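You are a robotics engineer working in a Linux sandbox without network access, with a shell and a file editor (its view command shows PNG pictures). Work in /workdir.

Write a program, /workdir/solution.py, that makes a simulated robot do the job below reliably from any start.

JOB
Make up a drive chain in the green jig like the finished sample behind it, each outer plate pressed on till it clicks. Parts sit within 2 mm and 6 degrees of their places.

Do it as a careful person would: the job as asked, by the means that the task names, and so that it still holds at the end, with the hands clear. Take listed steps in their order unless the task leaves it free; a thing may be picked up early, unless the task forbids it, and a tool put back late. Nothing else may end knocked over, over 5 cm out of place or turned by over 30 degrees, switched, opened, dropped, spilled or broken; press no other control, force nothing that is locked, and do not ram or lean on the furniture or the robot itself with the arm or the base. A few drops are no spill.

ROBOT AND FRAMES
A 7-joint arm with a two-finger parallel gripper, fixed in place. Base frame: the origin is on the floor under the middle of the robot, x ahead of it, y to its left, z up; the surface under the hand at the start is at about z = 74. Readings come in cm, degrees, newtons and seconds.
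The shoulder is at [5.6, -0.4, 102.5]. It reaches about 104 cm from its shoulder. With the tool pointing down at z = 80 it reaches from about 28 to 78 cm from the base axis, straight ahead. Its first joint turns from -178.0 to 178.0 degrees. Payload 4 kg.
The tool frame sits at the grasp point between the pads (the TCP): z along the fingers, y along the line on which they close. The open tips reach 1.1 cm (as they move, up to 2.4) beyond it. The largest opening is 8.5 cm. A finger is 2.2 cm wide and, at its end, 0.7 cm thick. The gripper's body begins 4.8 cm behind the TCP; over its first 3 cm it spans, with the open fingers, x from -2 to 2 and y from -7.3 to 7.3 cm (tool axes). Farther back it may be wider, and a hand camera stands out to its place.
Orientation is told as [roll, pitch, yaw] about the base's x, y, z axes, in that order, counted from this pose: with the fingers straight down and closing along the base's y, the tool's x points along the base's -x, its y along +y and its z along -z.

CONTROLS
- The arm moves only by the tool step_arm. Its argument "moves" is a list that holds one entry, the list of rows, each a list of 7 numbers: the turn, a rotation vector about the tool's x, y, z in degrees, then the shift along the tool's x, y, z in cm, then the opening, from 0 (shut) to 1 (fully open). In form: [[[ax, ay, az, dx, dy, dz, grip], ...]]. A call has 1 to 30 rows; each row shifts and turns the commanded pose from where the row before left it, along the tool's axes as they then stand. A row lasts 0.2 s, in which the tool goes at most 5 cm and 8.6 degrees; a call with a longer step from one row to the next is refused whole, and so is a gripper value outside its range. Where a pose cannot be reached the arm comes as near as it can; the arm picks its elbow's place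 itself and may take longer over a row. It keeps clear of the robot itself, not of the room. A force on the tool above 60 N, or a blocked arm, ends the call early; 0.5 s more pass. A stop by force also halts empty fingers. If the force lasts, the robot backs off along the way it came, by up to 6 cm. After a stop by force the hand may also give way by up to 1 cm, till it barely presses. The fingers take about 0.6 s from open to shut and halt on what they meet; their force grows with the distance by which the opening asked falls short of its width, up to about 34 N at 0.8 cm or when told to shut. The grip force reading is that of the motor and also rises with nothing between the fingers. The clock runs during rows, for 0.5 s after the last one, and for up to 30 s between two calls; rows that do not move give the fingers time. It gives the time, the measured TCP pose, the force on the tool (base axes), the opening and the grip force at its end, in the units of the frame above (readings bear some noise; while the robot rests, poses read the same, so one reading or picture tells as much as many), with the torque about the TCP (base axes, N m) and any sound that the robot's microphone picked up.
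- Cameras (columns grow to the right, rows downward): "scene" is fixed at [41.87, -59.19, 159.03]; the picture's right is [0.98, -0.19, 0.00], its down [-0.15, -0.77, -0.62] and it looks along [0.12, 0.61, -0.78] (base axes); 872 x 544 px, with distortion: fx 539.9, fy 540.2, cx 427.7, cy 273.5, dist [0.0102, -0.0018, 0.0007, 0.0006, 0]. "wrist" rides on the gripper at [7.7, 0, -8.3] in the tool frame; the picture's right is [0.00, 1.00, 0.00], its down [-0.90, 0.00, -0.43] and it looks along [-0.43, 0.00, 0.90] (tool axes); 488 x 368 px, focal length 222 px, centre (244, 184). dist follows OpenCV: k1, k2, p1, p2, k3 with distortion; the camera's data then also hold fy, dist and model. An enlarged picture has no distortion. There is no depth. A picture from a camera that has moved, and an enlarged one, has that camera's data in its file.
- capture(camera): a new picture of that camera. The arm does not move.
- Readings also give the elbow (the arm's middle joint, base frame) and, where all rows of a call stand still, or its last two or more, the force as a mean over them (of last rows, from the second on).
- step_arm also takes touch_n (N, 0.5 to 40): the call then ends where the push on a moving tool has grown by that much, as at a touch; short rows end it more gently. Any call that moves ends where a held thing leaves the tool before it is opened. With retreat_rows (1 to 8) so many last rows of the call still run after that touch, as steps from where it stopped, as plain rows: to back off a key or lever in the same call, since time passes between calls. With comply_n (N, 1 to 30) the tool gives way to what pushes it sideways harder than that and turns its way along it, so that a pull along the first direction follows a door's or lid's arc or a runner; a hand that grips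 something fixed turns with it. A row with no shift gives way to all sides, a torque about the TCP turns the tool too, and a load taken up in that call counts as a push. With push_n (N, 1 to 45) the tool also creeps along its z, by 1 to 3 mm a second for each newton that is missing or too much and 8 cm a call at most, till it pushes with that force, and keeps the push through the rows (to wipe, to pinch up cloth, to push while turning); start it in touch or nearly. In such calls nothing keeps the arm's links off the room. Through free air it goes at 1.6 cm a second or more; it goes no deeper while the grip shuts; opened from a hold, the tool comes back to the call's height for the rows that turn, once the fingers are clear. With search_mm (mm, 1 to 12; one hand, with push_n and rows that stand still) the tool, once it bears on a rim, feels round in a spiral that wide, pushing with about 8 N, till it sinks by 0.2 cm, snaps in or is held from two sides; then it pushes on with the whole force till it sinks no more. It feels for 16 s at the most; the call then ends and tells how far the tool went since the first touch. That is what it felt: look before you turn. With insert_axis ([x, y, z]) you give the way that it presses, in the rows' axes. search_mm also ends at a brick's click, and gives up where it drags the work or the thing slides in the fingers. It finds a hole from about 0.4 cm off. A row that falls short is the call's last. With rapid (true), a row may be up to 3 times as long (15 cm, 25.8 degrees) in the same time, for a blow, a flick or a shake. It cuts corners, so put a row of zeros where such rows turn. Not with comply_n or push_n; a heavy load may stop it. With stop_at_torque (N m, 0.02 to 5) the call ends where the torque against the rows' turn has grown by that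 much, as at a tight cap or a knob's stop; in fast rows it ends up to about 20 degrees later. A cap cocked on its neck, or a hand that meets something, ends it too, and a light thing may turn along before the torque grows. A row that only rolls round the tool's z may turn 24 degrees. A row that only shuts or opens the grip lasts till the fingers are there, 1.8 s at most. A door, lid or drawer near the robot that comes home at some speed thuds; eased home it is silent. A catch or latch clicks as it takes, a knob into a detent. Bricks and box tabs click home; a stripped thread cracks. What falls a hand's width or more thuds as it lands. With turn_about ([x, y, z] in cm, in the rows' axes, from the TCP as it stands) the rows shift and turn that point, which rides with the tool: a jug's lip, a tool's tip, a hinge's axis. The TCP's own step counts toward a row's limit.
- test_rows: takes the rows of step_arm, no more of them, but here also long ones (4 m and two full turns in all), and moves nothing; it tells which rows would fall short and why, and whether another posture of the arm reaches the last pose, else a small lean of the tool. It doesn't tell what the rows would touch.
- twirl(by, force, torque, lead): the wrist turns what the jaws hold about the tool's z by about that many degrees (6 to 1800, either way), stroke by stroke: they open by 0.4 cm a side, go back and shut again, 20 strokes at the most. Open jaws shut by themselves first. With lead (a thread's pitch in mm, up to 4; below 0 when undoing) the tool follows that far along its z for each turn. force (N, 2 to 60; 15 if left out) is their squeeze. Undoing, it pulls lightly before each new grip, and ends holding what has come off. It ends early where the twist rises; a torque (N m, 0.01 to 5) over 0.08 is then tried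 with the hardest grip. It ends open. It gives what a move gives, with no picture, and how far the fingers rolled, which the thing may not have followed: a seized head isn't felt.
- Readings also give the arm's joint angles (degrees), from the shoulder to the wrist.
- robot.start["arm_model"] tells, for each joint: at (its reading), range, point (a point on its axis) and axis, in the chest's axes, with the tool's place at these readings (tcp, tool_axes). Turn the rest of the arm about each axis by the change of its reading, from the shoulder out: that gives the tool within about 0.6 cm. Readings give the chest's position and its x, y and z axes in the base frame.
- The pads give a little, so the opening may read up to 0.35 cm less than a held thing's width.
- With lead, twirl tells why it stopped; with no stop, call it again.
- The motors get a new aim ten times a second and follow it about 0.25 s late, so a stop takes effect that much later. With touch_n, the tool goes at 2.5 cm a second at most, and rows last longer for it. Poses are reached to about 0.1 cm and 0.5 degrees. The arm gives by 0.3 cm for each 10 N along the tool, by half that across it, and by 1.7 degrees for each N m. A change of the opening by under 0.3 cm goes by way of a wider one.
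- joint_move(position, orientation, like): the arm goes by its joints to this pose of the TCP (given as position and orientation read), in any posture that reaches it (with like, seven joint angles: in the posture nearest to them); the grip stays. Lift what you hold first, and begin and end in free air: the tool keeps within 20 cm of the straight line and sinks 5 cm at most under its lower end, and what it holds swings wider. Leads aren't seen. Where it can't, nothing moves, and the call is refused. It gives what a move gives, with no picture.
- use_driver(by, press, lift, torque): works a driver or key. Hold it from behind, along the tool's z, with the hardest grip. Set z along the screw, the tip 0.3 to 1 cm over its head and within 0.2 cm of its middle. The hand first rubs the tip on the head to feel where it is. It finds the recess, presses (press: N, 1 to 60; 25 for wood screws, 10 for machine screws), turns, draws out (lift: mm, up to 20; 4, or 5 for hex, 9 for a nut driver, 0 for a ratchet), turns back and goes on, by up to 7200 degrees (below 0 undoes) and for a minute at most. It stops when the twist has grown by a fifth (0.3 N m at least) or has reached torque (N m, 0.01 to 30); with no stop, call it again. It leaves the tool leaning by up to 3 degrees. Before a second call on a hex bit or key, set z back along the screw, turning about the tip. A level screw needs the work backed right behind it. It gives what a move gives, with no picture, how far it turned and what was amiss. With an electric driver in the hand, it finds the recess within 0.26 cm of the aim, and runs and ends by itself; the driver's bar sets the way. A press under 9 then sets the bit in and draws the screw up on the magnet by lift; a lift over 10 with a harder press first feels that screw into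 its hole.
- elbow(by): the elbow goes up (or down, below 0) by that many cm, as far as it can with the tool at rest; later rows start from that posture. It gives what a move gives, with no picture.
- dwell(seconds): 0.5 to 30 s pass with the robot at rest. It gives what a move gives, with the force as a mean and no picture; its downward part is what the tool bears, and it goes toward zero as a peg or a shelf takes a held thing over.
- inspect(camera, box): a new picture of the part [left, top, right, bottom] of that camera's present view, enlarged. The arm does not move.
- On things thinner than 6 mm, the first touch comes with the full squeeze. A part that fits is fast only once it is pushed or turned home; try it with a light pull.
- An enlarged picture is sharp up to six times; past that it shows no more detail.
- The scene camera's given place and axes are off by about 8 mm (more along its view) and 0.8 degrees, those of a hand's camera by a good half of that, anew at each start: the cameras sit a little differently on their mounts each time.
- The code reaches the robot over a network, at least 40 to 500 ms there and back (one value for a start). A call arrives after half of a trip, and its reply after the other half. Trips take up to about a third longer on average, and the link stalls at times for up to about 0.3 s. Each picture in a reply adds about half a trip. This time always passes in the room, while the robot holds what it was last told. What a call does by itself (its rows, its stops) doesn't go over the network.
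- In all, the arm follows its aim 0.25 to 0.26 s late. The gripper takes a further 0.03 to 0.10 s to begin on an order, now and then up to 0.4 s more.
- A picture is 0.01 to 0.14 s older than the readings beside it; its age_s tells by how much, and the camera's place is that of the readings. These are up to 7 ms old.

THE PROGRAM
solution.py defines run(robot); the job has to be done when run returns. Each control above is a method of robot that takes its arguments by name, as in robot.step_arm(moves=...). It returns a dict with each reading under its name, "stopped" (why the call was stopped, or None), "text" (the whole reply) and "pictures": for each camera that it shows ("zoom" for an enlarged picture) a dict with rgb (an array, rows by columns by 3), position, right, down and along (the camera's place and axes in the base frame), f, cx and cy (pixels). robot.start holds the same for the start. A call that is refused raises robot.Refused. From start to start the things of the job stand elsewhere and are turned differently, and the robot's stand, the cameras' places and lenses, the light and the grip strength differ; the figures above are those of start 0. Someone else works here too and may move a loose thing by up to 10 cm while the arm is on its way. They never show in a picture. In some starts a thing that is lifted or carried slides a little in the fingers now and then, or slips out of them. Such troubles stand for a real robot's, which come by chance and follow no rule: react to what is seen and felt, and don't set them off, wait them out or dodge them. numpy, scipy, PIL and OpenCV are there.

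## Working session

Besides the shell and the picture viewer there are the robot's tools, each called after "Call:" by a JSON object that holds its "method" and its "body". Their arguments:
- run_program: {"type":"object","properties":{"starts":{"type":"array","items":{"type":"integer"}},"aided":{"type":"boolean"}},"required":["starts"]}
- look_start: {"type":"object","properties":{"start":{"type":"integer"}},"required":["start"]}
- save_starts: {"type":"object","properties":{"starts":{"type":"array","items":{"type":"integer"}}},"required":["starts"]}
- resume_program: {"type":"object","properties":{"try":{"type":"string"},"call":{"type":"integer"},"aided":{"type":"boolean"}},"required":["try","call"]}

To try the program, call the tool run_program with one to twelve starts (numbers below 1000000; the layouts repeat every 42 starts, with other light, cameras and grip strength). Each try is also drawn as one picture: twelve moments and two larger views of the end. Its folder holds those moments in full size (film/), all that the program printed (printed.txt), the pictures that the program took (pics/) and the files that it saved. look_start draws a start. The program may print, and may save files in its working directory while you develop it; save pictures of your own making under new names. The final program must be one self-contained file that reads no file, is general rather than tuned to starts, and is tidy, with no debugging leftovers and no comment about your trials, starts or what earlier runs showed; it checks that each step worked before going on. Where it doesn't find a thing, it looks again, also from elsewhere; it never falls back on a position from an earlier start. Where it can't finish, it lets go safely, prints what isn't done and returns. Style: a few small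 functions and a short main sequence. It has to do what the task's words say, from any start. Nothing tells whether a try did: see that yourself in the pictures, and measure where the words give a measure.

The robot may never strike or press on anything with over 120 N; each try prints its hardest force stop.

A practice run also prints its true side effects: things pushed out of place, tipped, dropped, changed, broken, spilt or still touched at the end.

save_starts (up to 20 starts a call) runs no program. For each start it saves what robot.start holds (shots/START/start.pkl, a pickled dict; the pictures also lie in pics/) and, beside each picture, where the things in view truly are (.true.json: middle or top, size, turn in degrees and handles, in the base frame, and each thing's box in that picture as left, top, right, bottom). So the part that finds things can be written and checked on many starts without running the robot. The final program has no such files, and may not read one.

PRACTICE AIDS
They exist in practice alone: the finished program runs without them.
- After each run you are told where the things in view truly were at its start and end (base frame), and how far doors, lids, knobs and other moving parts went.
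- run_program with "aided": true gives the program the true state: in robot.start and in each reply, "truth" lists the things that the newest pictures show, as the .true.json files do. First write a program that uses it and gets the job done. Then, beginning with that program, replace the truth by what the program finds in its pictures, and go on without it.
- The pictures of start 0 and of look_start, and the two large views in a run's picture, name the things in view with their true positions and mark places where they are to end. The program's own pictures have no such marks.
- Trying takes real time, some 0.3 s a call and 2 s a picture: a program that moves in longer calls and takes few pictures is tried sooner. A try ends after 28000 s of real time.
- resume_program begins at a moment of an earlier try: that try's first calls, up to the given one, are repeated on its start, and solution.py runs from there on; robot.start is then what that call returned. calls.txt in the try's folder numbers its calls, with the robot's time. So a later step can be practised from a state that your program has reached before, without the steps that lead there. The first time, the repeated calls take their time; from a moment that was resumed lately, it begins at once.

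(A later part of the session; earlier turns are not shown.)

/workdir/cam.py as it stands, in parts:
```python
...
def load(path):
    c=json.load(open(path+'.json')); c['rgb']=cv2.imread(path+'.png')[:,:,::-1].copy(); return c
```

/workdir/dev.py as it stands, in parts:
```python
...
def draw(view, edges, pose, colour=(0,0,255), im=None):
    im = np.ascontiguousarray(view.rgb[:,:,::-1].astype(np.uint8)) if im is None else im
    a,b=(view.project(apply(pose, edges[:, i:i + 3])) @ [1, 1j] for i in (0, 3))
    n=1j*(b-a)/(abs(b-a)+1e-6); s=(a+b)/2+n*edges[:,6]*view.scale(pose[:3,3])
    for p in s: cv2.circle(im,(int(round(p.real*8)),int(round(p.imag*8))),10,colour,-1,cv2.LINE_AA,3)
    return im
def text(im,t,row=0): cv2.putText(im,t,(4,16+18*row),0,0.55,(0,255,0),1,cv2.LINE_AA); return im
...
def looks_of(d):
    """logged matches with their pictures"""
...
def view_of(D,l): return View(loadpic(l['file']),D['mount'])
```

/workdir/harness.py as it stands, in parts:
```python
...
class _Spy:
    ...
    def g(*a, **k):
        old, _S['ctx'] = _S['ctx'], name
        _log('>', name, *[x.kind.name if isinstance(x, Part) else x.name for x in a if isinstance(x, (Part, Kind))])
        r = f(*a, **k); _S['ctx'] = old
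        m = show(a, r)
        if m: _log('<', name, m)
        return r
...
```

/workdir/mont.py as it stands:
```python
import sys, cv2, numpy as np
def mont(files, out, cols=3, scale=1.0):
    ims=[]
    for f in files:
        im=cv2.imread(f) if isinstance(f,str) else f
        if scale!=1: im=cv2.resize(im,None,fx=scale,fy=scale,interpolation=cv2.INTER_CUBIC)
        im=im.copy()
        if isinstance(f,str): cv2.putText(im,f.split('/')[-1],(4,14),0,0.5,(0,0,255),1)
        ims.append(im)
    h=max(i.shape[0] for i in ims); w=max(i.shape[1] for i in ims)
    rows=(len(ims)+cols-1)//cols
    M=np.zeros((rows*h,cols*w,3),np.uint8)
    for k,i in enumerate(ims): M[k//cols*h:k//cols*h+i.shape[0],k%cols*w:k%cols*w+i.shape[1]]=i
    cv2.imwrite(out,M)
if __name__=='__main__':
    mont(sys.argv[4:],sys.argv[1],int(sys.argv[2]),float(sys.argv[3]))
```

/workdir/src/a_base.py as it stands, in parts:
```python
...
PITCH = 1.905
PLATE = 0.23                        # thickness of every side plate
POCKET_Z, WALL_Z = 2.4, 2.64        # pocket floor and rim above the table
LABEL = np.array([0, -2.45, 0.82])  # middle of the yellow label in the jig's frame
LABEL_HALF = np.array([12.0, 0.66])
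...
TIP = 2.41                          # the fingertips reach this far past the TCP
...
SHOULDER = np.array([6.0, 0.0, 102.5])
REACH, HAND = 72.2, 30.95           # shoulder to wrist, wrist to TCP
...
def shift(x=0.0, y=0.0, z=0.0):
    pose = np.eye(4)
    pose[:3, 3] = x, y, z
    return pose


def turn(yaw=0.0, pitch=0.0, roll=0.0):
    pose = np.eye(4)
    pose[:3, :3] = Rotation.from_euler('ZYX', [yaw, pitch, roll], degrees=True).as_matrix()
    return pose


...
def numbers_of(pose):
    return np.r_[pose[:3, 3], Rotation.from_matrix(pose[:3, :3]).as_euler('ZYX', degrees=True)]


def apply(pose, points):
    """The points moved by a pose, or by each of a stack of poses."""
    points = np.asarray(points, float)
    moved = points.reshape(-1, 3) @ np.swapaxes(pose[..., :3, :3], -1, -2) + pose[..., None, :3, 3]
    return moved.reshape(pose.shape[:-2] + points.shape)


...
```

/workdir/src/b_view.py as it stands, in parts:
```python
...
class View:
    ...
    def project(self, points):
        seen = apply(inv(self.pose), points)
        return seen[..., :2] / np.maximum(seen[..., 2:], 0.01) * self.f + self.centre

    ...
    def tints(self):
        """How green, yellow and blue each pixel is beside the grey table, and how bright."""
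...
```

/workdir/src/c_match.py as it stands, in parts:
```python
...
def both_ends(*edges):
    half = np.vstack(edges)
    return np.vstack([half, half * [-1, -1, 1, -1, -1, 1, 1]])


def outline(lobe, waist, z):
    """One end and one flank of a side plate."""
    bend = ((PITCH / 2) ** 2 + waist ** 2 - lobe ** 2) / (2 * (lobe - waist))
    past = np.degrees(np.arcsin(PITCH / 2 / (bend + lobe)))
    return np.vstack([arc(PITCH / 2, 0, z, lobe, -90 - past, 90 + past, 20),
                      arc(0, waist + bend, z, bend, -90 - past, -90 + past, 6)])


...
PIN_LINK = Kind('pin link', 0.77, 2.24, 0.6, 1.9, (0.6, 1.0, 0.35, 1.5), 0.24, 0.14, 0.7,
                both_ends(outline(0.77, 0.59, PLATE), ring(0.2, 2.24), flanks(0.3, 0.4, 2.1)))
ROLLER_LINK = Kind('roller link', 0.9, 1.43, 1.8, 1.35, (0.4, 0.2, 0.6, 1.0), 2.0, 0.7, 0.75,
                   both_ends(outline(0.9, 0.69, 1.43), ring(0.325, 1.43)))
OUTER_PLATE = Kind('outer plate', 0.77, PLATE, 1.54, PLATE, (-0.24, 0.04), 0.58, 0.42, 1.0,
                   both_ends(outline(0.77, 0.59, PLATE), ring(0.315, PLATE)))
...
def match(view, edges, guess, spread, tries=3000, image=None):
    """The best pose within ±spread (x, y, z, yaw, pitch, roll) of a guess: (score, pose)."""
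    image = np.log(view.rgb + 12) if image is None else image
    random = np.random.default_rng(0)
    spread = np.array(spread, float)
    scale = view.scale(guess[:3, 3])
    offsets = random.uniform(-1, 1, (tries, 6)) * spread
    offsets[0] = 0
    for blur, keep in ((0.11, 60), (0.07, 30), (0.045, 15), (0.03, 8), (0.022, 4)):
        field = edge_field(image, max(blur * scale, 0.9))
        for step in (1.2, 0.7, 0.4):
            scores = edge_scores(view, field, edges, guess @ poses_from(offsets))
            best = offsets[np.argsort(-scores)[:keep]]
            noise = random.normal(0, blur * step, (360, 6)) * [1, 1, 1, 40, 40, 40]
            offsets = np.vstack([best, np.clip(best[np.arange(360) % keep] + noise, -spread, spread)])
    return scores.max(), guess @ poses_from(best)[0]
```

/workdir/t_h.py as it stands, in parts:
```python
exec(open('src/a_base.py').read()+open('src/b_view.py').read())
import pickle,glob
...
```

View /workdir/m.png

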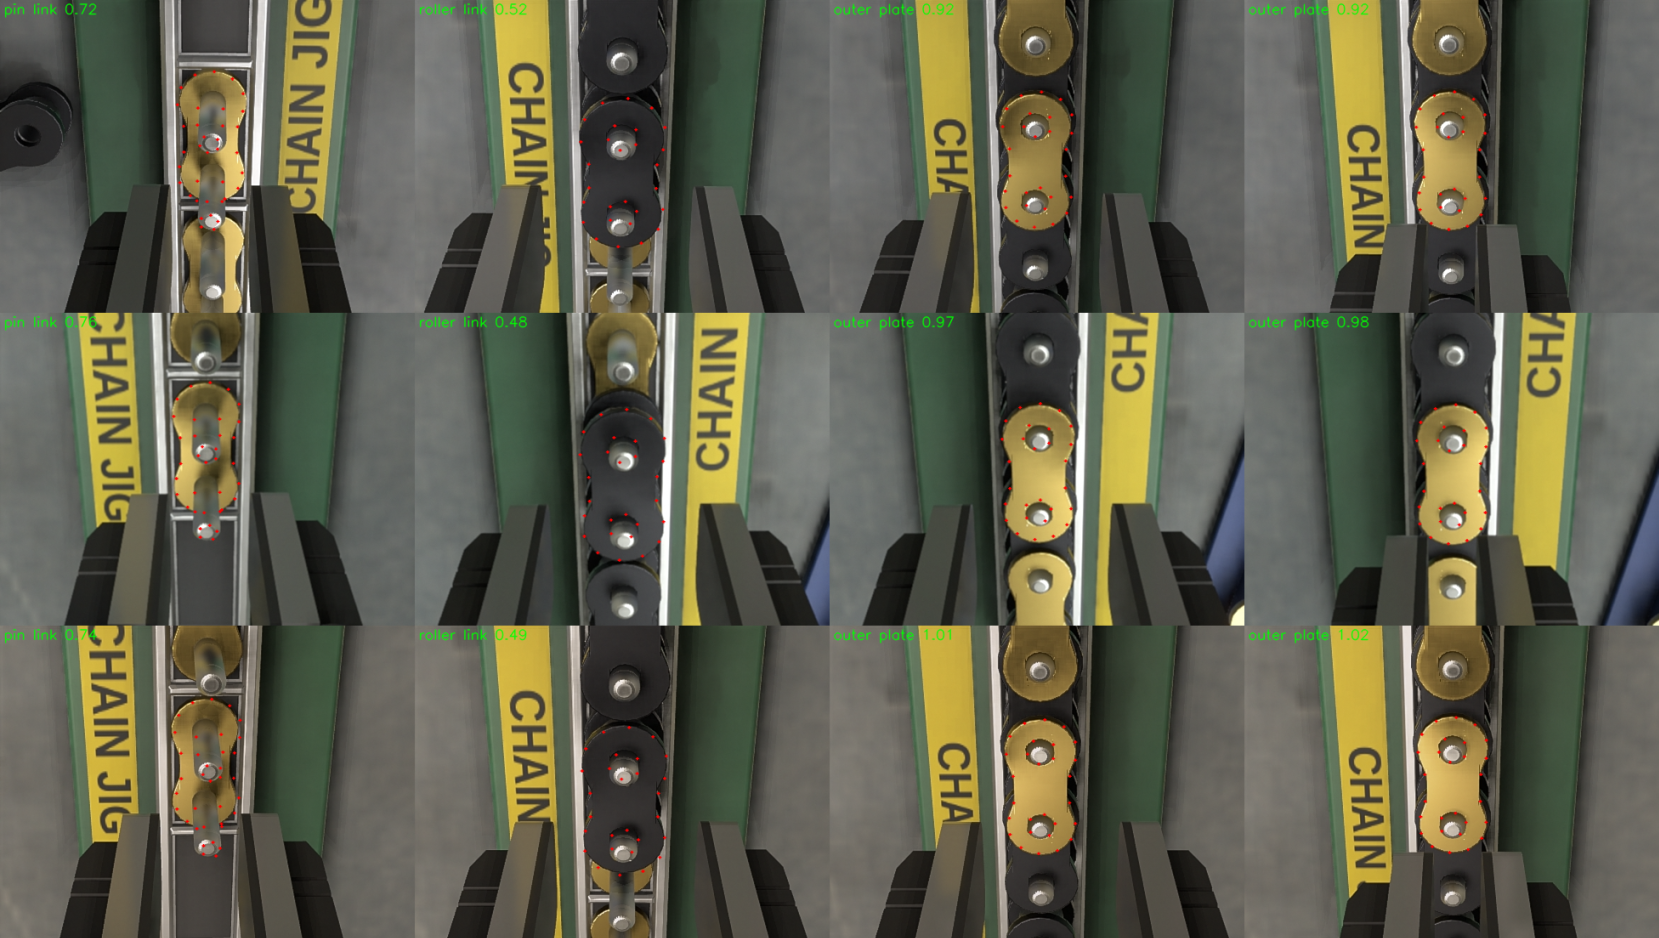

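```bash
cd /workdir && cat > t9.py <<'EOF'
exec(open('dev.py').read())
KS={k.name:k for k in (PIN_LINK,ROLLER_LINK,OUTER_PLATE)}
from collections import defaultdict
R=defaultdict(list)
for d in sorted(glob.glob('runs/012_start*')):
    if d.endswith('t2'): continue
    D=looks_of(d); L=[l for l in D['looks'] if l['ctx']=='fit']
    for i,l in enumerate(L):
        if l['file'] is None or i%2: continue
        v=view_of(D,l); K=KS[l['kind']]; g=l['guess']@shift(0,-0.06)
        s,p=match(v,K.edges,g,(0.5,0.5,0,12,0,0),1500); R[K.name,'there'].append([s,*numbers_of(inv(g)@p)[[0,1,3]]])
        # the next slot (still empty) if it is in view
        n=g@shift(2*PITCH); px=v.project(n[:3,3]+[0,0,K.height])
        if 40<px[1]<150 and abs((inv(D['jig'])@n)[0,3])<10:
            s,p=match(v,K.edges,n,(0.5,0.5,0,12,0,0),1500); R[K.name,'empty'].append([s,*numbers_of(inv(n)@p)[[0,1,3]]])
for k,a in sorted(R.items()):
    a=np.array(a); print(k,len(a)); print(np.percentile(a,[0,5,50,95,100],axis=0).T)
EOF
OMP_NUM_THREADS=1 timeout 560 python3 t9.py
```

```text
('outer plate', 'there') 55
[[ 0.77  0.89  0.99  1.02  1.03]
 [-0.09 -0.06 -0.01  0.06  0.08]
 [-0.05 -0.    0.04  0.07  0.09]
 [-0.71 -0.39  0.09  0.67  1.38]]
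('pin link', 'there') 33
[[ 0.22  0.34  0.62  0.67  0.68]
 [-0.3  -0.1   0.    0.06  0.07]
 [-0.06 -0.04  0.02  0.23  0.49]
 [-4.21 -0.65  0.04  9.98 12.  ]]
('roller link', 'there') 33
[[ 0.37  0.38  0.45  0.63  0.7 ]
 [-0.16 -0.15  0.01  0.15  0.18]
 [-0.02  0.01  0.04  0.07  0.09]
 [-5.48 -2.06 -0.23  0.57  0.71]]
```

```bash
cd /workdir && cat > t10.py <<'EOF'
exec(open('dev.py').read())
J=pickle.load(open('jigs.pkl','rb'))
J=J.items() if isinstance(J,dict) else enumerate(J)
for k,j in J:
    j=j if hasattr(j,'shape') and j.shape==(4,4) else j
    try:
        far=max(norm((j@shift(x,0,2.64+.4+TIP+HAND))[:3,3]-SHOULDER) for x in(-9.525,9.525))
        print(k,numbers_of(j)[[0,1,3]].round(0),round(far,1),end=' | ')
    except Exception as e: print(k,j); break
s=pickle.load(open('shots/2/start.pkl','rb')); print(); print(s['arm_model'])
EOF
OMP_NUM_THREADS=1 python3 t10.py; grep -n "out of reach" runs/012_start2/log.txt | cut -c1-260 | head -8
```

```text
0 [ 69.   2. -90.] 64.7 | 1 [ 65.   7. -90.] 61.8 | 2 [ 63.  36. -90.] 73.5 | 3 [ 63.   3. -90.] 59.3 | 4 [ 65.  17. -90.] 65.1 | 5 [ 70.  13. -90.] 68.2 | 6 [ 69.  12. -90.] 67.3 | 7 [ 69.  -3. -90.] 64.3 | 8 [ 69.   7. -90.] 65.3 | 9 [ 64.  11. -90.] 61.8 | 10 [ 64.   7. -90.] 61.3 | 11 [ 69.   1. -90.] 64.1 | 12 [ 70.  12. -90.] 68.0 | 13 [ 64.   7. -90.] 61.1 | 14 [ 70.   3. -90.] 65.4 | 15 [ 69.  12. -90.] 66.9 | 16 [ 69.  -3. -90.] 64.8 | 17 [ 69.  12. -90.] 67.0 | 18 [ 65.  12. -90.] 63.2 | 19 [ 64.  -4. -90.] 59.7 | 20 [  36.  -54. -135.] 65.1 | 21 [ 64.   8. -90.] 61.2 | 22 [ 69.   3. -90.] 64.7 | 23 [ 64.  -3. -90.] 59.5 | 24 [ 69.  12. -90.] 66.8 | 25 [ 65.  12. -90.] 63.1 | 26 [ 63.   8. -90.] 60.3 | 27 [ 63.  -3. -90.] 59.1 | 28 [ 64.   2. -90.] 59.8 | 29 [ 64.  18. -90.] 64.2 | 30 [ 64.   7. -90.] 60.6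 | 31 [  36.  -56. -135.] 67.4 | 32 [ 64.  12. -90.] 62.4 | 33 [ 64.  27. -90.] 68.6 | 34 [ 68.   3. -90.] 64.0 | 35 [ 64.  12. -90.] 62.1 | 36 [ 69.   3. -90.] 64.9 | 37 [ 63.   6. -90.] 60.2 | 38 [ 68.  13. -90.] 66.8 | 39 [ 66.   2. -90.] 61.8 | 
{'at': [70.62, 5.58, -0.15, 92.2, 0.01, 82.22, 109.23], 'range': [[-175.0, 175.0], [-126.0, 126.0], [-175.0, 175.0], [2.0, 145.0], [-175.0, 175.0], [-117.0, 117.0], [-175.0, 175.0]], 'point': [[6.0, 0.0, -12.84], [6.51, -0.18, 0.0], [7.79, 1.54, 20.94], [7.86, 3.68, 41.88], [14.06, 23.39, 39.05], [17.5, 33.31, 37.62], [17.49, 33.31, 20.88]], 'axis': [[0.0, 0.0, 1.0], [-0.9434, 0.3318, 0.0], [-0.0323, -0.0918, -0.9953], [-0.9442, 0.3294, 0.0002], [-0.3263, -0.9355, 0.1354], [-0.9442, 0.3294, 0.0001], [0.0001, -0.0001, 1.0]], 'slides': [False, False, False, False, False, False, False], 'tcp': [17.49, 33.31, 6.67], 'tool_axes': [[-1.0, 0.0001, 0.0001], [0.0001, 1.0, 0.0001], [-0.0001, 0.0001, -1.0]]}
83:[  85  164.7]    . 13  [63.53, 44.27, 84.15] F [-0.2, 0.2, -0.6] w 0.61 j7 50.9 out of reach, approached as far as the arm can: row 13 (row 13: joint 4 at its end (1 is at the shoulder); short by 0.7 cm and 2.0 degrees)
85:[  87  167.9]    . 1 {'comply_n': 25} [63.94, 44.59, 80.34] F [0.1, 0.7, 0.0] w 0.61 j7 52.7 out of reach, approached as far as the arm can: row 1 (row 1: joint 4 at its end (1 is at the shoulder); short by 0.2 cm and 0.0 degrees)
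86:[  88  169.0]    . 1 {'comply_n': 25} [63.94, 44.59, 80.34] F [0.3, 0.2, -0.6] w 0.61 j7 52.7 out of reach, approached as far as the arm can: row 1 (row 1: joint 4 at its end (1 is at the shoulder); short by 0.2 cm and 0.0 degrees)
87:[  89  170.2]    . 1 {'comply_n': 25} [63.94, 44.59, 80.34] F [-0.2, 0.0, -0.7] w 0.61 j7 52.7 out of reach, approached as far as the arm can: row 1 (row 1: joint 4 at its end (1 is at the shoulder); short by 0.2 cm and 0.0 degrees)
88:[  90  171.3]    . 1 {'comply_n': 25} [63.94, 44.59, 80.34] F [-0.2, -0.4, 1.0] w 0.61 j7 52.7 out of reach, approached as far as the arm can: row 1 (row 1: joint 4 at its end (1 is at the shoulder); short by 0.2 cm and 0.0 degrees)
89:[  91  172.4]    . 1 {'comply_n': 25} [63.94, 44.59, 80.34] F [-0.2, -0.3, -0.4] w 0.61 j7 52.7 out of reach, approached as far as the arm can: row 1 (row 1: joint 4 at its end (1 is at the shoulder); short by 0.2 cm and 0.0 degrees)
91:[  93  174.9]    . 7 {'touch_n': 4, 'comply_n': 2} [63.94, 44.59, 80.34] F [1.2, 0.3, 0.6] w 0.61 j7 52.7 out of reach, approached as far as the arm can: row 1 (row 1: joint 4 at its end (1 is at the shoulder); short by 0.2 cm and 0.0 degrees)
92:[  94  188.0]    . 8 {'push_n': 8, 'search_mm': 3} [63.94, 44.59, 80.34] F [0.3, -0.6, -0.6] w 0.61 j7 52.7 mean force: [0.03, -0.05, -0.22]|out of reach, approached as far as the arm can: row 1, 2, 3, 4, 5, 6, 7, 8 (row 1: joint 4 at its end (1 is at the s
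```

```bash
cd /workdir && cat > t9.py <<'EOF'
exec(open('dev.py').read())
KS={k.name:k for k in (PIN_LINK,ROLLER_LINK,OUTER_PLATE)}
out=[]
for d in sorted(glob.glob('runs/012_start*')):
    if d.endswith('t2'): continue
    D=looks_of(d); L=[l for l in D['looks'] if l['ctx']=='fit' and l['kind']=='pin link']
    for i,l in enumerate(L):
        v=view_of(D,l); K=KS[l['kind']]; g=l['guess']@shift(0,-0.06)
        s,p=match(v,K.edges,g,(0.5,0.5,0,12,0,0),1500); out.append((s,text(draw(v,K.edges,p),f"{d[9:]} {i} {s:.2f} {l['score']:.2f}")))
out.sort(key=lambda o:o[0]); print([round(o[0],2) for o in out])
mont([o[1] for o in out[:6]],'m.png',3)
EOF
OMP_NUM_THREADS=1 timeout 560 python3 t9.py
```

```text
[np.float64(0.22), np.float64(0.33), np.float64(0.35), np.float64(0.36), np.float64(0.45), np.float64(0.55), np.float64(0.55), np.float64(0.56), np.float64(0.57), np.float64(0.57), np.float64(0.58), np.float64(0.58), np.float64(0.59), np.float64(0.59), np.float64(0.59), np.float64(0.59), np.float64(0.59), np.float64(0.6), np.float64(0.6), np.float64(0.6), np.float64(0.6), np.float64(0.6), np.float64(0.6), np.float64(0.61), np.float64(0.61), np.float64(0.62), np.float64(0.62), np.float64(0.62), np.float64(0.62), np.float64(0.62), np.float64(0.62), np.float64(0.63), np.float64(0.63), np.float64(0.63), np.float64(0.63), np.float64(0.63), np.float64(0.63), np.float64(0.63), np.float64(0.64), np.float64(0.64), np.float64(0.64), np.float64(0.65), np.float64(0.65), np.float64(0.66), np.float64(0.66), np.float64(0.67), np.float64(0.67), np.float64(0.67), np.float64(0.67), np.float64(0.67), np.float64(0.68), np.float64(0.68), np.float64(0.7), np.float64(0.71), np.float64(0.73)]
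```

View /workdir/m.png

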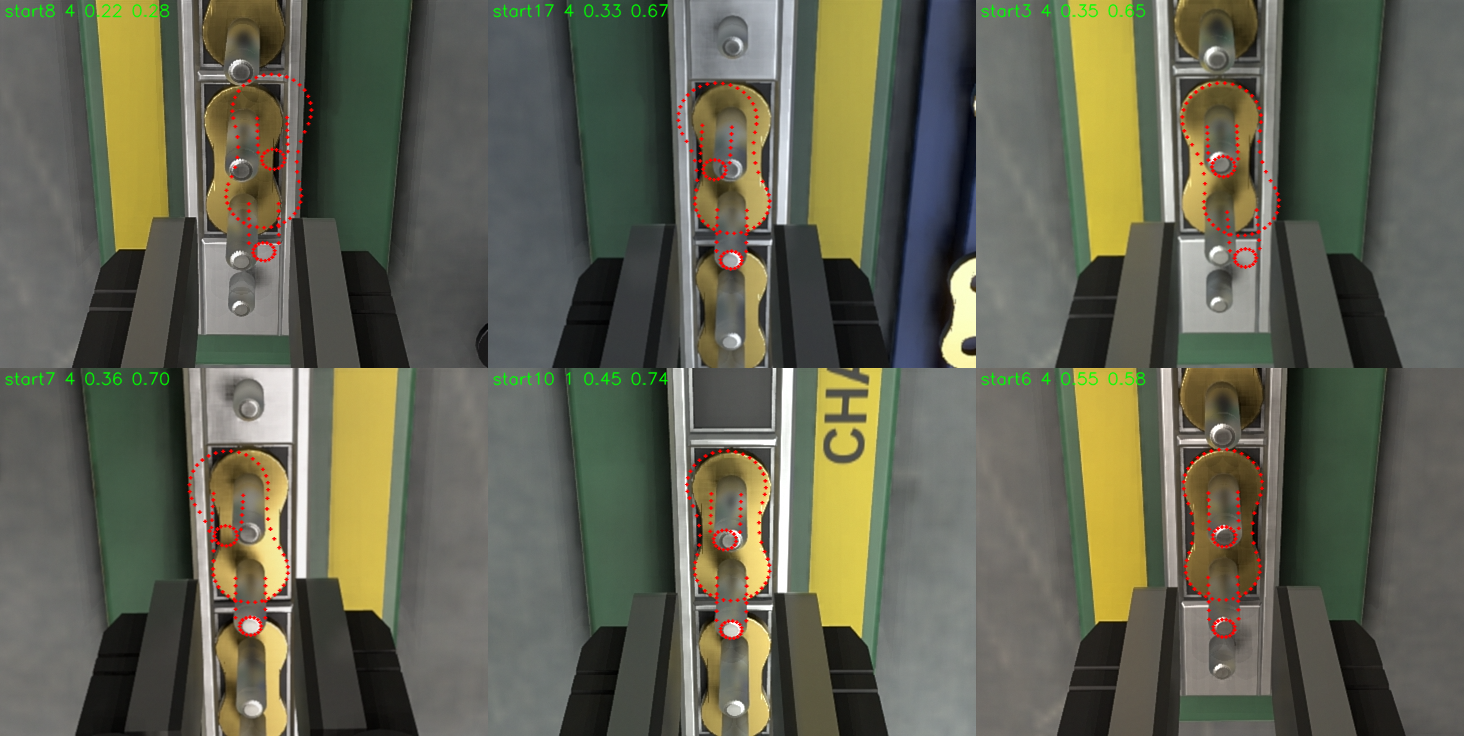

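```bash
cd /workdir && python3 - <<'EOF'
s=open('src/c_match.py').read()
s=s.replace("""    for blur, keep in ((0.11, 60), (0.07, 30), (0.045, 15), (0.03, 8), (0.022, 4)):
        field""","""    for blur, keep in ((0.11, 60), (0.07, 30), (0.045, 15), (0.03, 8), (0.022, 4)):
        if blur > spread[0] / 6:
            continue
        field""")
open('src/c_match.py','w').write(s)
s=open('src/a_base.py').read().replace('-2.45, 0.82','-2.39, 0.82'); open('src/a_base.py','w').write(s)
EOF
cat > t9.py <<'EOF'
exec(open('dev.py').read())
KS={k.name:k for k in (PIN_LINK,ROLLER_LINK,OUTER_PLATE)}
from collections import defaultdict
R=defaultdict(list); SP=(0.2,0.2,0,5,0,0)
for d in sorted(glob.glob('runs/012_start*')):
    if d.endswith('t2'): continue
    D=looks_of(d); L=[l for l in D['looks'] if l['ctx']=='fit']
    for i,l in enumerate(L):
        if l['file'] is None or (i>10 and i%2==0): continue
        v=view_of(D,l); K=KS[l['kind']]; g=l['guess']@shift(0,-0.06)
        def t(name,K,g): R[K.name,name].append(match(v,K.edges,g,SP,600)[0])
        t('there',K,g)
        if i%2: continue
        t('x+.4',K,g@shift(0.4)); t('y+.35',K,g@shift(0,0.35)); t('yaw12',K,g@turn(12))
        if K is PIN_LINK:
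            for sx in (-1,1):
                n=g@shift(sx*PITCH,0,WALL_Z-POCKET_Z)
                if v.project(n[:3,3]+[0,0,1.43])[1]<170: t('empty',ROLLER_LINK,n)
        if K is ROLLER_LINK:
            for sx in (-1,1):
                n=g@shift(sx*PITCH,0,1.43)
                if v.project(n[:3,3])[1]<170: t('empty',OUTER_PLATE,n)
for k,a in sorted(R.items()): print(k,len(a),np.percentile(a,[0,5,50,95,100]))
EOF
OMP_NUM_THREADS=1 timeout 570 python3 t9.py
```

```text
('outer plate', 'empty') 33 [0.19 0.2  0.34 0.37 0.38]
('outer plate', 'there') 55 [0.72 0.79 0.96 1.   1.02]
('pin link', 'there') 55 [0.54 0.56 0.62 0.69 0.73]
('pin link', 'x+.4') 33 [0.2  0.21 0.25 0.31 0.32]
('pin link', 'y+.35') 33 [0.23 0.23 0.26 0.37 0.44]
('pin link', 'yaw12') 33 [0.35 0.35 0.4  0.45 0.45]
('roller link', 'empty') 33 [0.23 0.24 0.28 0.33 0.36]
('roller link', 'there') 66 [0.37 0.42 0.54 0.69 0.7 ]
('roller link', 'x+.4') 33 [0.22 0.24 0.3  0.39 0.4 ]
('roller link', 'y+.35') 33 [0.19 0.2  0.33 0.46 0.53]
('roller link', 'yaw12') 33 [0.27 0.3  0.37 0.44 0.49]
```

```bash
cd /workdir && cat > t9.py <<'EOF'
exec(open('dev.py').read())
from collections import defaultdict
R=defaultdict(list); SP=(0.2,0.2,0,5,0,0)
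O=both_ends(outline(0.9,0.69,1.43))
face=np.array([[x,y,0] for x in (-1.2,-0.9,-0.6,0,0.6,0.9,1.2) for y in (-0.47,0.47)])
for d in sorted(glob.glob('runs/012_start*')):
    if d.endswith('t2'): continue
    D=looks_of(d); L=[l for l in D['looks'] if l['ctx']=='fit']
    for i,l in enumerate(L[:11]):
        v=view_of(D,l); g=l['guess']@shift(0,-0.06); _,yel,_,lev=v.tints()
        def t(name,g):
            R['outline',name].append(match(v,O,g,SP,600)[0])
            R['outline raw',name].append(match(v,O,g,SP,600,image=np.log(v.rgb+1)*3)[0])
            px=np.int32(v.project(apply(g@shift(z=1.43),face))).clip(0,[487,367])
            R['gold',name].append((yel[px[:,1],px[:,0]]>0.25).mean())
        if l['kind']=='roller link': t('there',g)
        else:
            for sx in (-1,1):
                n=g@shift(sx*PITCH,0,WALL_Z-POCKET_Z)
                if v.project(n[:3,3]+[0,0,1.43])[1]<170: t('empty',n)
for k,a in sorted(R.items()): print(k,len(a),np.percentile(a,[0,5,50,95,100]))
EOF
OMP_NUM_THREADS=1 timeout 570 python3 t9.py
```

```text
('gold', 'empty') 55 [0.43 0.43 0.57 0.81 0.86]
('gold', 'there') 66 [0. 0. 0. 0. 0.]
('outline', 'empty') 55 [0.3  0.31 0.35 0.4  0.42]
('outline', 'there') 66 [0.56 0.58 0.71 0.85 0.91]
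('outline raw', 'empty') 55 [0.29 0.3  0.36 0.4  0.43]
('outline raw', 'there') 66 [0.55 0.57 0.71 0.87 0.91]
```

```bash
cd /workdir && grep -n "left the tool" -B7 -A1 runs/012_start8/log.txt | sed 's/  */ /g' | cut -c1-190; grep -n "match scan roller" runs/012_start8/log.txt | sed 's/  */ /g' | cut -c1-190 | tail -6; python3 depth.py 2>/dev/null | head -20; cat depth.py
```

```text
356-[ 301 438.2] . 1 {'comply_n': 25} [81.48, -15.92, 79.49] F [0.0, 0.7, 1.0] w 2.74 j7 -33.1 
357-[ 302 440.1] . 6 {'touch_n': 6} [82.07, -16.55, 77.04] F [-0.2, -0.2, 0.5] w 2.74 j7 -33.1 
358-[ 303 441.2] . 1 [82.12, -16.54, 77.09] F [0.5, 0.0, 0.7] w 1.81 j7 -33.2 mean force: [0.11, 0.0, 1.07]
359-[ 304 442.2] . 2 [82.13, -16.46, 78.01] F [-0.2, 0.2, -0.1] w 1.81 j7 -33.1 
360-[ 305 443.2] . 1 [81.48, -15.9, 80.54] F [-0.1, -0.3, 0.0] w 0.01 j7 -33.0 
361-[ 305 443.2] < take cost 24.0 held [ -0.47 -0.02 3.06 -0.14 -20.1 179.86]
362-[ 305 443.2] > set_down roller link
363:[ 306 444.2] . 2 [81.46, -15.96, 81.15] F [0.8, -0.7, 0.2] w 0.01 j7 -33.0 stopped in row 2: the held thing left the tool; the commanded pose is now the measured one
364-[ 306 444.2] > take roller link
--
388-[ 327 474.1] . 5 {'touch_n': 6} [61.44, -18.94, 76.89] F [-0.1, 0.6, -0.1] w 2.68 j7 -62.1 
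389-[ 328 475.0] . 1 {'comply_n': 25} [61.33, -18.98, 76.84] F [-0.1, -0.8, 0.4] w 2.68 j7 -62.0 
390-[ 329 476.4] . 1 [61.31, -18.99, 76.85] F [0.3, -0.2, 0.3] w 1.8 j7 -62.4 mean force: [-0.2, 0.0, -0.01]
391-[ 330 477.5] . 2 [61.3, -19.0, 77.89] F [0.7, 0.0, 0.1] w 1.8 j7 -62.6 
392-[ 331 478.4] . 1 [61.19, -19.03, 80.25] F [0.7, -0.7, -0.4] w 0.66 j7 -63.2 
393-[ 331 478.4] < take cost 0.0 held [ -0.02 0. 2.84 180. 0. 180. ]
394-[ 331 478.4] > seat roller link
395:[ 332 479.4] . 2 [61.45, -18.95, 82.33] F [-0.5, 0.1, 3.2] w 0.0 j7 -63.8 stopped in row 2: the held thing left the tool; the commanded pose is now the measured one
396-[ 332 479.4] < seat False
408:[ 345 494.7] match scan roller link 0.48 off [ 0.02 0.39 0. 85.26 0. 0. ] at [59.33 9.73 74. 85.26] TRUE d[ 9.67 -0.83 2.69] yaw -89.0 tilt 0 z [76.6, 78.1]
414:[ 351 506.4] match scan roller link 0.71 off [ -0.18 -0.12 0. -43.49 0. 0. ] at [ 80.2 -14.51 74. -43.49] TRUE d[ 0. 0.01 -0.02] yaw 136.0 tilt 0 z [74.0, 75.4]
415:[ 352 506.4] match scan roller link 0.48 off [ 0.11 -0.02 0. 85.25 0. 0. ] at [58.79 3.14 74. 85.25] TRUE d[10.21 1.96 2.69] yaw -91.0 tilt 0 z [76.6, 78.1]
417:[ 353 506.4] match scan roller link 0.48 off [ 0.1 0.06 0. 85.38 0. 0. ] at [58.23 -3.42 74. 85.38] TRUE d[10.77 8.52 2.69] yaw -91.0 tilt 0 z [76.6, 78.1]
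419:[ 354 506.4] match scan roller link 0.50 off [ 0.23 0.32 0. 84.96 0. 0. ] at [57.67 -9.99 74. 84.96] TRUE d[ 4.63 -8.71 -0.02] yaw -96.0 tilt 0 z [74.0, 75.4]
425:[ 364 533.8] match scan roller link 0.73 off [-0.49 0.58 0. 83.74 0. 0. ] at [ 62.35 -18.67 74. 83.74] TRUE d[-0.05 -0.03 -0.02] yaw -96.0 tilt 0 z [74.0, 75.4]
import re,sys
for f in sys.argv[1:]:
    out=[]
    for l in open(f):
        if '< take' in l and 'held [' in l: hz=float(l.split('held [')[1].split()[2])
        if '> seat' in l: k=l.split('> seat ')[1].strip(); base={'p':76.4,'r':76.64,'o':78.07}[k[0]]; ins=True; out.append(' '+k[0]+':')
        if '< seat' in l: ins=False
        if 'comply_n\': 2}' in l and 'touch' in l and ins: out.append(f"{float(l.split('} [')[1].split(']')[0].split(',')[2])-hz-base:.2f}"+('' if 'stopped' in l else '(free)'))
        if 'search_mm' in l: out.append(f"->{float(l.split('} [')[1].split(']')[0].split(',')[2])-hz-base:.2f}")
    print(f.split('/')[1],''.join(out))
```

```bash
cd /workdir && cat t6.py; cat > t11.py <<'EOF'
exec(open('dev.py').read())
J=pickle.load(open('jigs.pkl','rb')); J=dict(J.items() if isinstance(J,dict) else enumerate(J))
ch=[]
for k in range(40):
    s=pickle.load(open(f'shots/{k}/start.pkl','rb')); ch.append(s['chest position'])
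    T=json.load(open(glob.glob(f'shots/{k}/pics/*scene.true.json')[0])); T=T if isinstance(T,list) else T['things']
    j=J[k]; x,y,_,yaw=numbers_of(j)[:4]
    if k in(20,31): j=shift(36.06,-54.45,74)@turn(-135)
    else: j=shift(64 if x<66.6 else 69,y,74)@turn(-90)
    P=np.array([apply(inv(j),t.get('centre') or t.get('middle')) for t in T if t['name']=='outer plate'])
    print(k,P[:,1].round(1).tolist() if len(P) else None,end=' ')
print(np.ptp(ch,axis=0))
EOF
OMP_NUM_THREADS=1 python3 t11.py
```

```text
from dev import *
J=pickle.load(open('jigs.pkl','rb'))
K={k.name:k for k in (PIN_LINK,ROLLER_LINK,OUTER_PLATE)}
class R: pass
n=0
for s in range(int(sys.argv[1]),40,2):
    r=R(); r.start=pickle.load(open(f'shots/{s}/start.pkl','rb')); arm=Arm(r)
    T={tuple(t['centre']):t for f in ('scene','wrist') for t in json.load(open(f'shots/{s}/pics/000_{f}.true.json'))['things'] if t['name'] in K}
    b=Bench(arm,J[s]); b.loose=[Part(K[t['name']],shift(*t['centre'][:2],t['foot_top_z'][0])@turn(t['yaw'])) for t in T.values()]
    pl=[p for p in b.loose if p.kind is OUTER_PLATE]
    b.rail=shift(*np.mean([p.pose[:2,3] for p in pl],0),74)@turn(numbers_of(pl[0].pose)[3])
    out=[]
    for p in b.loose:
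        g=plan_grasp(b,p); loc=apply(inv(b.jig),p.pose[:3,3])[:2].round(1).tolist()
        if g is None: out.append(f'NONE {p.kind.name} {loc} yaw {wrap(numbers_of(inv(b.jig)@p.pose)[3],180):.0f} r {norm(p.pose[:2,3]-SHOULDER[:2]):.0f}')
        elif not g.square: out.append(f'{p.kind.name[0]}{np.degrees(np.arccos(-g.tool[2,2])):.0f}')
        elif g.cost>2: out.append(f'{p.kind.name[0]}c{g.cost:.0f}')
    print(s,len(b.loose),' '.join(out))
0 [-8.7, -8.6, -8.5, -8.3, -8.2] 1 [-6.0, -6.1, -6.2, -6.3, -6.4] 2 [-8.8, -8.1, -7.3, -6.6, -5.9] 3 [-6.4, -7.6, -8.8, -10.0, -11.3] 4 [-8.7, -9.1, -9.4, -9.8, -10.2] 5 [-9.5, -9.5, -9.5, -9.5, -9.5] 6 [-9.7, -9.6, -9.6, -9.6, -9.6] 7 [-11.8, -10.4, -8.9, -7.5, -6.0] 8 [-9.2, -9.7, -10.3, -10.8, -11.4] 9 [-11.2, -11.2, -11.2, -11.2, -11.2] 10 [-8.4, -7.7, -7.0, -6.3, -5.5] 11 [-6.9, -7.5, -8.0, -8.6, -9.2] 12 [-11.4, -10.4, -9.4, -8.4, -7.4] 13 [-5.8, -6.7, -7.6, -8.5, -9.4] 14 [-6.2, -6.6, -7.0, -7.4, -7.9] 15 [-8.7, -8.5, -8.4, -8.2, -8.0] 16 [-9.5, -9.5, -9.5, -9.5, -9.5] 17 [-6.0, -5.9, -5.9, -5.8, -5.8] 18 [-8.2, -8.1, -8.1, -8.0, -8.0] 19 [-10.7, -11.4, -12.1, -12.9, -13.6] 20 [-5.3, -5.7, -6.1, -6.5, -6.9] 21 [-6.5, -8.0, -9.4, -10.8, -12.3] 22 [-9.6, -9.2, -8.8, -8.5, -8.1] 23 [-8.2, -8.9, -9.6, -10.2, -10.9] 24 [-9.7, -9.7, -9.7, -9.7, -9.7] 25 [-12.0, -12.0, -11.9, -11.9, -11.8] 26 [-9.3, -9.2, -9.1, -8.9, -8.8] 27 [-8.1, -7.6, -7.2, -6.7, -6.3] 28 [-9.3, -9.2, -9.2, -9.1, -9.1] 29 [-6.5, -6.8, -7.1, -7.4, -7.8] 30 [-12.2, -11.1, -9.9, -8.8, -7.6] 31 [-7.7, -7.4, -7.1, -6.7, -6.4] 32 [-4.9, -5.8, -6.7, -7.7, -8.6] 33 [-5.5, -6.5, -7.5, -8.5, -9.6] 34 [-9.4, -9.4, -9.4, -9.4, -9.3] 35 [-9.5, -9.5, -9.5, -9.5, -9.5] 36 [-7.0, -7.4, -7.7, -8.1, -8.5] 37 [-9.2, -9.4, -9.6, -9.8, -10.0] 38 [-6.4, -6.9, -7.4, -8.0, -8.5] 39 [-8.8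, -8.7, -8.6, -8.4, -8.3] [0.04 0.05 0.04]
```

```bash
cd /workdir && cat > t9.py <<'EOF'
exec(open('dev.py').read())
KS={k.name:k for k in (PIN_LINK,ROLLER_LINK,OUTER_PLATE)}
from collections import defaultdict
R=defaultdict(list); SP=(0.18,0.18,0,5,0,0)
O={'roller link':both_ends(outline(0.9,0.69,1.43)),'pin link':both_ends(outline(0.77,0.59,PLATE))}; O['outer plate']=O['pin link']
for d in sorted(glob.glob('runs/012_start*')):
    if d.endswith('t2'): continue
    D=looks_of(d); L=[l for l in D['looks'] if l['ctx']=='fit']
    for i,l in enumerate(L):
        if l['file'] is None or (i>10 and i%2==0): continue
        v=view_of(D,l); K=KS[l['kind']]; g=l['guess']@shift(0,-0.06)
        def t(name,K,g): R[K.name,name].append(match(v,O[K.name],g,SP,600)[0])
        t('there',K,g)
        if i%2: continue
        t('x+.4',K,g@shift(0.4)); t('y+.35',K,g@shift(0,0.35)); t('yaw12',K,g@turn(12)); t('z',K,g@shift(z=-K.lead))
        if K is ROLLER_LINK:
            for sx in (-1,1):
                n=g@shift(sx*PITCH,0,1.43)
                if v.project(n[:3,3])[1]<170: t('empty',OUTER_PLATE,n)
for k,a in sorted(R.items()): print(k,len(a),np.percentile(a,[0,5,50,95,100]))
# scan scores, true and false
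S=defaultdict(list)
for d in sorted(glob.glob('runs/01[12]_start*')):
    for l in pickle.load(open(d+'/looks.pkl','rb'))['looks']:
        if l['ctx'] in('scan','take') and l['kind']:
            K=KS[l['kind']]; p=apply(l['found'],[0,0,K.height/2])
            ok=any(t['name']==K.name and norm(np.array(t['centre'])-p)<0.4 and t['tilt']<5 for t in l['truth'])
            near=any(norm(np.array(t['centre'])-p)<2.2 for t in l['truth'])
            S[l['ctx'],K.name,'true' if ok else 'other part' if near else 'nothing'].append(l['score'])
for k,a in sorted(S.items()): print(k,len(a),np.percentile(a,[0,2,50,98,100]))
EOF
OMP_NUM_THREADS=1 timeout 570 python3 t9.py
```

```text
('outer plate', 'empty') 33 [0.24 0.25 0.28 0.33 0.36]
('outer plate', 'there') 55 [0.83 0.85 0.99 1.05 1.07]
('pin link', 'there') 55 [0.62 0.65 0.74 0.83 0.86]
('pin link', 'x+.4') 33 [0.27 0.28 0.33 0.38 0.4 ]
('pin link', 'y+.35') 33 [0.29 0.3  0.36 0.42 0.43]
('pin link', 'yaw12') 33 [0.33 0.39 0.47 0.58 0.59]
('pin link', 'z') 33 [0.6  0.68 0.74 0.83 0.88]
('roller link', 'there') 66 [0.56 0.58 0.71 0.86 0.91]
('roller link', 'x+.4') 33 [0.28 0.29 0.34 0.42 0.47]
('roller link', 'y+.35') 33 [0.22 0.25 0.35 0.61 0.64]
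('roller link', 'yaw12') 33 [0.4  0.4  0.46 0.59 0.61]
('roller link', 'z') 33 [0.18 0.18 0.23 0.28 0.33]
('scan', 'outer plate', 'nothing') 133 [0.1  0.11 0.15 0.21 0.27]
('scan', 'outer plate', 'other part') 181 [0.17 0.23 0.32 0.9  0.94]
('scan', 'outer plate', 'true') 97 [1.06 1.07 1.13 1.16 1.18]
('scan', 'pin link', 'nothing') 133 [0.06 0.07 0.11 0.19 0.24]
('scan', 'pin link', 'other part') 206 [0.15 0.17 0.31 0.42 0.45]
('scan', 'pin link', 'true') 72 [0.52 0.56 0.82 1.01 1.03]
('scan', 'roller link', 'nothing') 133 [0.08 0.09 0.14 0.23 0.23]
('scan', 'roller link', 'other part') 176 [0.13 0.2  0.41 0.5  0.51]
('scan', 'roller link', 'true') 102 [0.44 0.68 0.87 1.05 1.05]
('take', 'outer plate', 'other part') 1 [0.42 0.42 0.42 0.42 0.42]
('take', 'outer plate', 'true') 71 [1.11 1.12 1.16 1.19 1.19]
('take', 'pin link', 'true') 88 [0.69 0.7  0.91 1.   1.01]
('take', 'roller link', 'other part') 2 [0.4  0.4  0.42 0.44 0.44]
('take', 'roller link', 'true') 110 [0.67 0.72 0.84 0.97 1.01]
```

```bash
cd /workdir && cat > t9.py <<'EOF'
exec(open('dev.py').read())
KS={k.name:k for k in (PIN_LINK,ROLLER_LINK,OUTER_PLATE)}
for d in sorted(glob.glob('runs/01[12]_start*')):
    G={}
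    for l in pickle.load(open(d+'/looks.pkl','rb'))['looks']:
        if l['ctx']=='scan': G.setdefault(l['pic'],[]).append(l)
    for pic,ls in G.items():
        for l in ls:
            K=KS[l['kind']]; p=apply(l['found'],[0,0,K.height/2])
            t=min(l['truth'],key=lambda t:norm(np.array(t['centre'])-p)); e=norm(np.array(t['centre'])-p)
            ok=t['name']==K.name and e<0.4 and t['tilt']<5
            if (not ok and K is OUTER_PLATE and l['score']>0.6) or (ok and l['score']<{'p':.6,'r':.66,'o':0}[K.name[0]]):
                print(d[5:],pic,K.name,[round(float(x['score']),2) for x in ls],t['name'],round(e,2),t['centre'],t['tilt'],numbers_of(l['found'])[2])
EOF
OMP_NUM_THREADS=1 timeout 570 python3 t9.py
```

```text
011_start0 48 outer plate [0.72, 0.32, 0.7] pin link 0.99 [47.6, 15.1, 75.1] 0 74.0
011_start0 50 outer plate [0.75, 0.33, 0.76] pin link 0.99 [52.1, 9.7, 75.1] 0 74.0
011_start0 59 outer plate [0.84, 0.23, 0.79] pin link 0.99 [51.2, -2.0, 75.1] 0 74.0
011_start0 61 outer plate [0.6, 0.34, 0.69] pin link 0.99 [75.8, -2.2, 75.1] 0 74.0
011_start0 73 outer plate [0.84, 0.34, 0.71] pin link 0.99 [54.6, 34.0, 75.1] 0 74.0
011_start1 48 outer plate [0.71, 0.34, 0.75] pin link 0.99 [69.2, 30.8, 75.1] 0 74.0
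011_start1 51 outer plate [0.8, 0.27, 0.72] pin link 0.99 [44.3, 15.9, 75.1] 0 74.0
011_start1 71 outer plate [0.92, 0.46, 0.84] pin link 0.99 [60.8, 43.8, 75.1] 0 74.0
011_start1 72 outer plate [0.91, 0.31, 0.78] pin link 0.99 [59.4, 36.9, 75.1] 0 74.0
012_start10 46 outer plate [0.93, 0.29, 0.87] pin link 0.99 [58.1, 26.8, 75.1] 0 74.0
012_start10 49 outer plate [0.95, 0.23, 0.76] pin link 0.99 [50.2, 23.4, 75.1] 0 74.0
012_start10 72 outer plate [0.87, 0.28, 0.78] pin link 0.99 [61.8, 39.5, 75.1] 0 74.0
012_start10 74 outer plate [0.89, 0.3, 0.79] pin link 0.99 [50.7, 38.1, 75.1] 0 74.0
012_start12 46 outer plate [0.96, 0.42, 0.87] pin link 0.99 [67.6, 34.7, 75.1] 0 74.0
012_start12 48 outer plate [0.81, 0.27, 0.75] pin link 0.99 [52.0, 34.4, 75.1] 0 74.0
012_start12 50 outer plate [0.68, 0.42, 0.73] pin link 0.99 [72.8, 30.3, 75.1] 0 74.0
012_start12 73 outer plate [0.95, 0.33, 0.77] pin link 0.99 [53.3, 45.1, 75.1] 0 74.0
012_start17 47 pin link [0.52, 0.18, 0.44] pin link 0.05 [65.3, 39.0, 75.1] 0 74.0
012_start17 48 outer plate [0.64, 0.34, 0.6] pin link 0.99 [89.7, 33.7, 75.1] 0 74.0
012_start17 50 outer plate [0.91, 0.26, 0.8] pin link 0.99 [53.7, 19.6, 75.1] 0 74.0
012_start17 51 outer plate [0.74, 0.42, 0.71] pin link 0.99 [72.2, 30.7, 75.1] 0 74.0
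012_start17 76 outer plate [0.87, 0.38, 0.85] pin link 0.99 [64.8, 47.2, 75.1] 0 74.0
012_start2 46 outer plate [0.62, 0.3, 0.62] pin link 0.99 [43.2, 62.5, 75.1] 0 74.0
012_start2 47 outer plate [1.03, 0.35, 0.94] pin link 0.99 [57.5, 54.1, 75.1] 0 74.0
012_start2 50 outer plate [0.9, 0.31, 0.78] pin link 0.99 [47.6, 43.1, 75.1] 0 74.0
012_start2 62 outer plate [0.93, 0.29, 0.79] pin link 0.99 [49.3, 28.2, 75.1] 0 74.0
012_start2 63 pin link [0.59, 0.4, 0.69] pin link 0.07 [69.3, 30.5, 75.1] 0 74.0
012_start2 63 outer plate [0.59, 0.4, 0.69] pin link 0.99 [69.3, 30.5, 75.1] 0 74.0
012_start20 47 pin link [0.59, 0.36, 0.52] pin link 0.19 [56.5, -52.0, 75.1] 0 74.0
012_start20 48 outer plate [0.82, 0.35, 0.76] pin link 0.99 [41.0, -30.0, 75.1] 0 74.0
012_start20 75 outer plate [0.7, 0.34, 0.6] pin link 0.99 [63.1, -36.4, 75.1] 0 74.0
012_start24 46 outer plate [0.65, 0.34, 0.65] pin link 0.99 [81.3, 36.1, 75.1] 0 74.0
012_start24 47 outer plate [0.88, 0.45, 0.86] pin link 0.99 [65.6, 28.8, 75.1] 0 74.0
012_start24 48 outer plate [0.64, 0.4, 0.62] pin link 0.99 [76.1, 26.1, 75.1] 0 74.0
012_start24 49 outer plate [0.93, 0.33, 0.82] pin link 0.99 [56.9, 36.6, 75.1] 0 74.0
012_start24 50 outer plate [0.85, 0.28, 0.75] pin link 0.99 [52.0, 25.9, 75.1] 0 74.0
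012_start3 46 outer plate [0.94, 0.39, 0.92] pin link 0.99 [60.7, 21.5, 75.1] 0 74.0
012_start3 48 outer plate [0.96, 0.31, 0.81] pin link 0.99 [53.5, 23.8, 75.1] 0 74.0
012_start3 50 outer plate [0.81, 0.23, 0.66] pin link 0.99 [41.8, 1.8, 75.1] 0 74.0
012_start3 52 pin link [0.55, 0.24, 0.47] pin link 0.07 [73.2, -1.5, 75.1] 0 74.0
012_start3 72 outer plate [0.93, 0.29, 0.8] pin link 0.99 [60.3, 30.8, 75.1] 0 74.0
012_start3 186 outer plate [0.86, 0.28, 0.71] pin link 1.0 [46.3, -1.6, 75.1] 0 74.0
012_start31 46 outer plate [0.9, 0.39, 0.9] pin link 0.99 [48.5, -38.1, 75.1] 0 74.0
012_start31 47 pin link [0.58, 0.35, 0.58] pin link 0.05 [61.4, -54.7, 75.1] 0 74.0
012_start31 49 outer plate [0.92, 0.33, 0.91] pin link 0.99 [42.4, -37.0, 75.1] 0 74.0
012_start31 50 outer plate [0.81, 0.28, 0.73] pin link 0.99 [31.9, -31.2, 75.1] 0 74.0
012_start31 76 pin link [0.59, 0.36, 0.54] pin link 0.06 [63.8, -36.2, 75.1] 0 74.0
012_start4 49 outer plate [0.78, 0.28, 0.71] pin link 0.99 [42.6, 27.1, 75.1] 0 74.0
012_start4 72 outer plate [0.98, 0.33, 0.86] pin link 0.99 [52.2, 50.5, 75.1] 0 74.0
012_start4 73 outer plate [0.79, 0.33, 0.72] pin link 0.99 [61.1, 44.5, 75.1] 0 74.0
012_start6 46 outer plate [0.93, 0.37, 0.81] pin link 0.99 [68.5, 35.6, 75.1] 0 74.0
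012_start6 48 outer plate [0.92, 0.34, 0.86] pin link 0.99 [61.7, 28.7, 75.1] 0 74.0
012_start6 72 outer plate [1.02, 0.37, 0.89] pin link 0.99 [61.0, 52.4, 75.1] 0 74.0
012_start6 73 outer plate [0.97, 0.33, 0.86] pin link 0.99 [55.3, 46.3, 75.1] 0 74.0
012_start7 47 outer plate [0.94, 0.31, 0.71] pin link 0.99 [57.4, 21.9, 75.1] 0 74.0
012_start7 48 outer plate [0.94, 0.29, 0.88] pin link 0.99 [64.3, 15.5, 75.1] 0 74.0
012_start7 56 roller link [0.28, 0.66, 0.31] roller link 0.04 [76.4, -14.8, 74.7] 0 74.0
012_start7 74 outer plate [0.91, 0.28, 0.79] pin link 0.99 [60.5, 29.2, 75.1] 0 74.0
012_start7 199 outer plate [0.73, 0.29, 0.71] pin link 0.99 [63.6, 22.9, 75.1] 0 74.0
012_start8 47 pin link [0.59, 0.43, 0.54] pin link 0.05 [79.4, 22.9, 75.1] 0 74.0
012_start8 49 outer plate [1.0, 0.29, 0.88] pin link 0.99 [62.2, 32.1, 75.1] 0 74.0
012_start8 50 outer plate [0.88, 0.33, 0.74] pin link 0.99 [56.5, 23.4, 75.1] 0 74.0
012_start8 77 outer plate [0.97, 0.3, 0.91] pin link 0.99 [56.9, 42.6, 75.1] 0 74.0
012_start8 357 roller link [0.21, 0.44, 0.26] roller link 0.24 [62.3, -18.7, 74.7] 0 74.0
```

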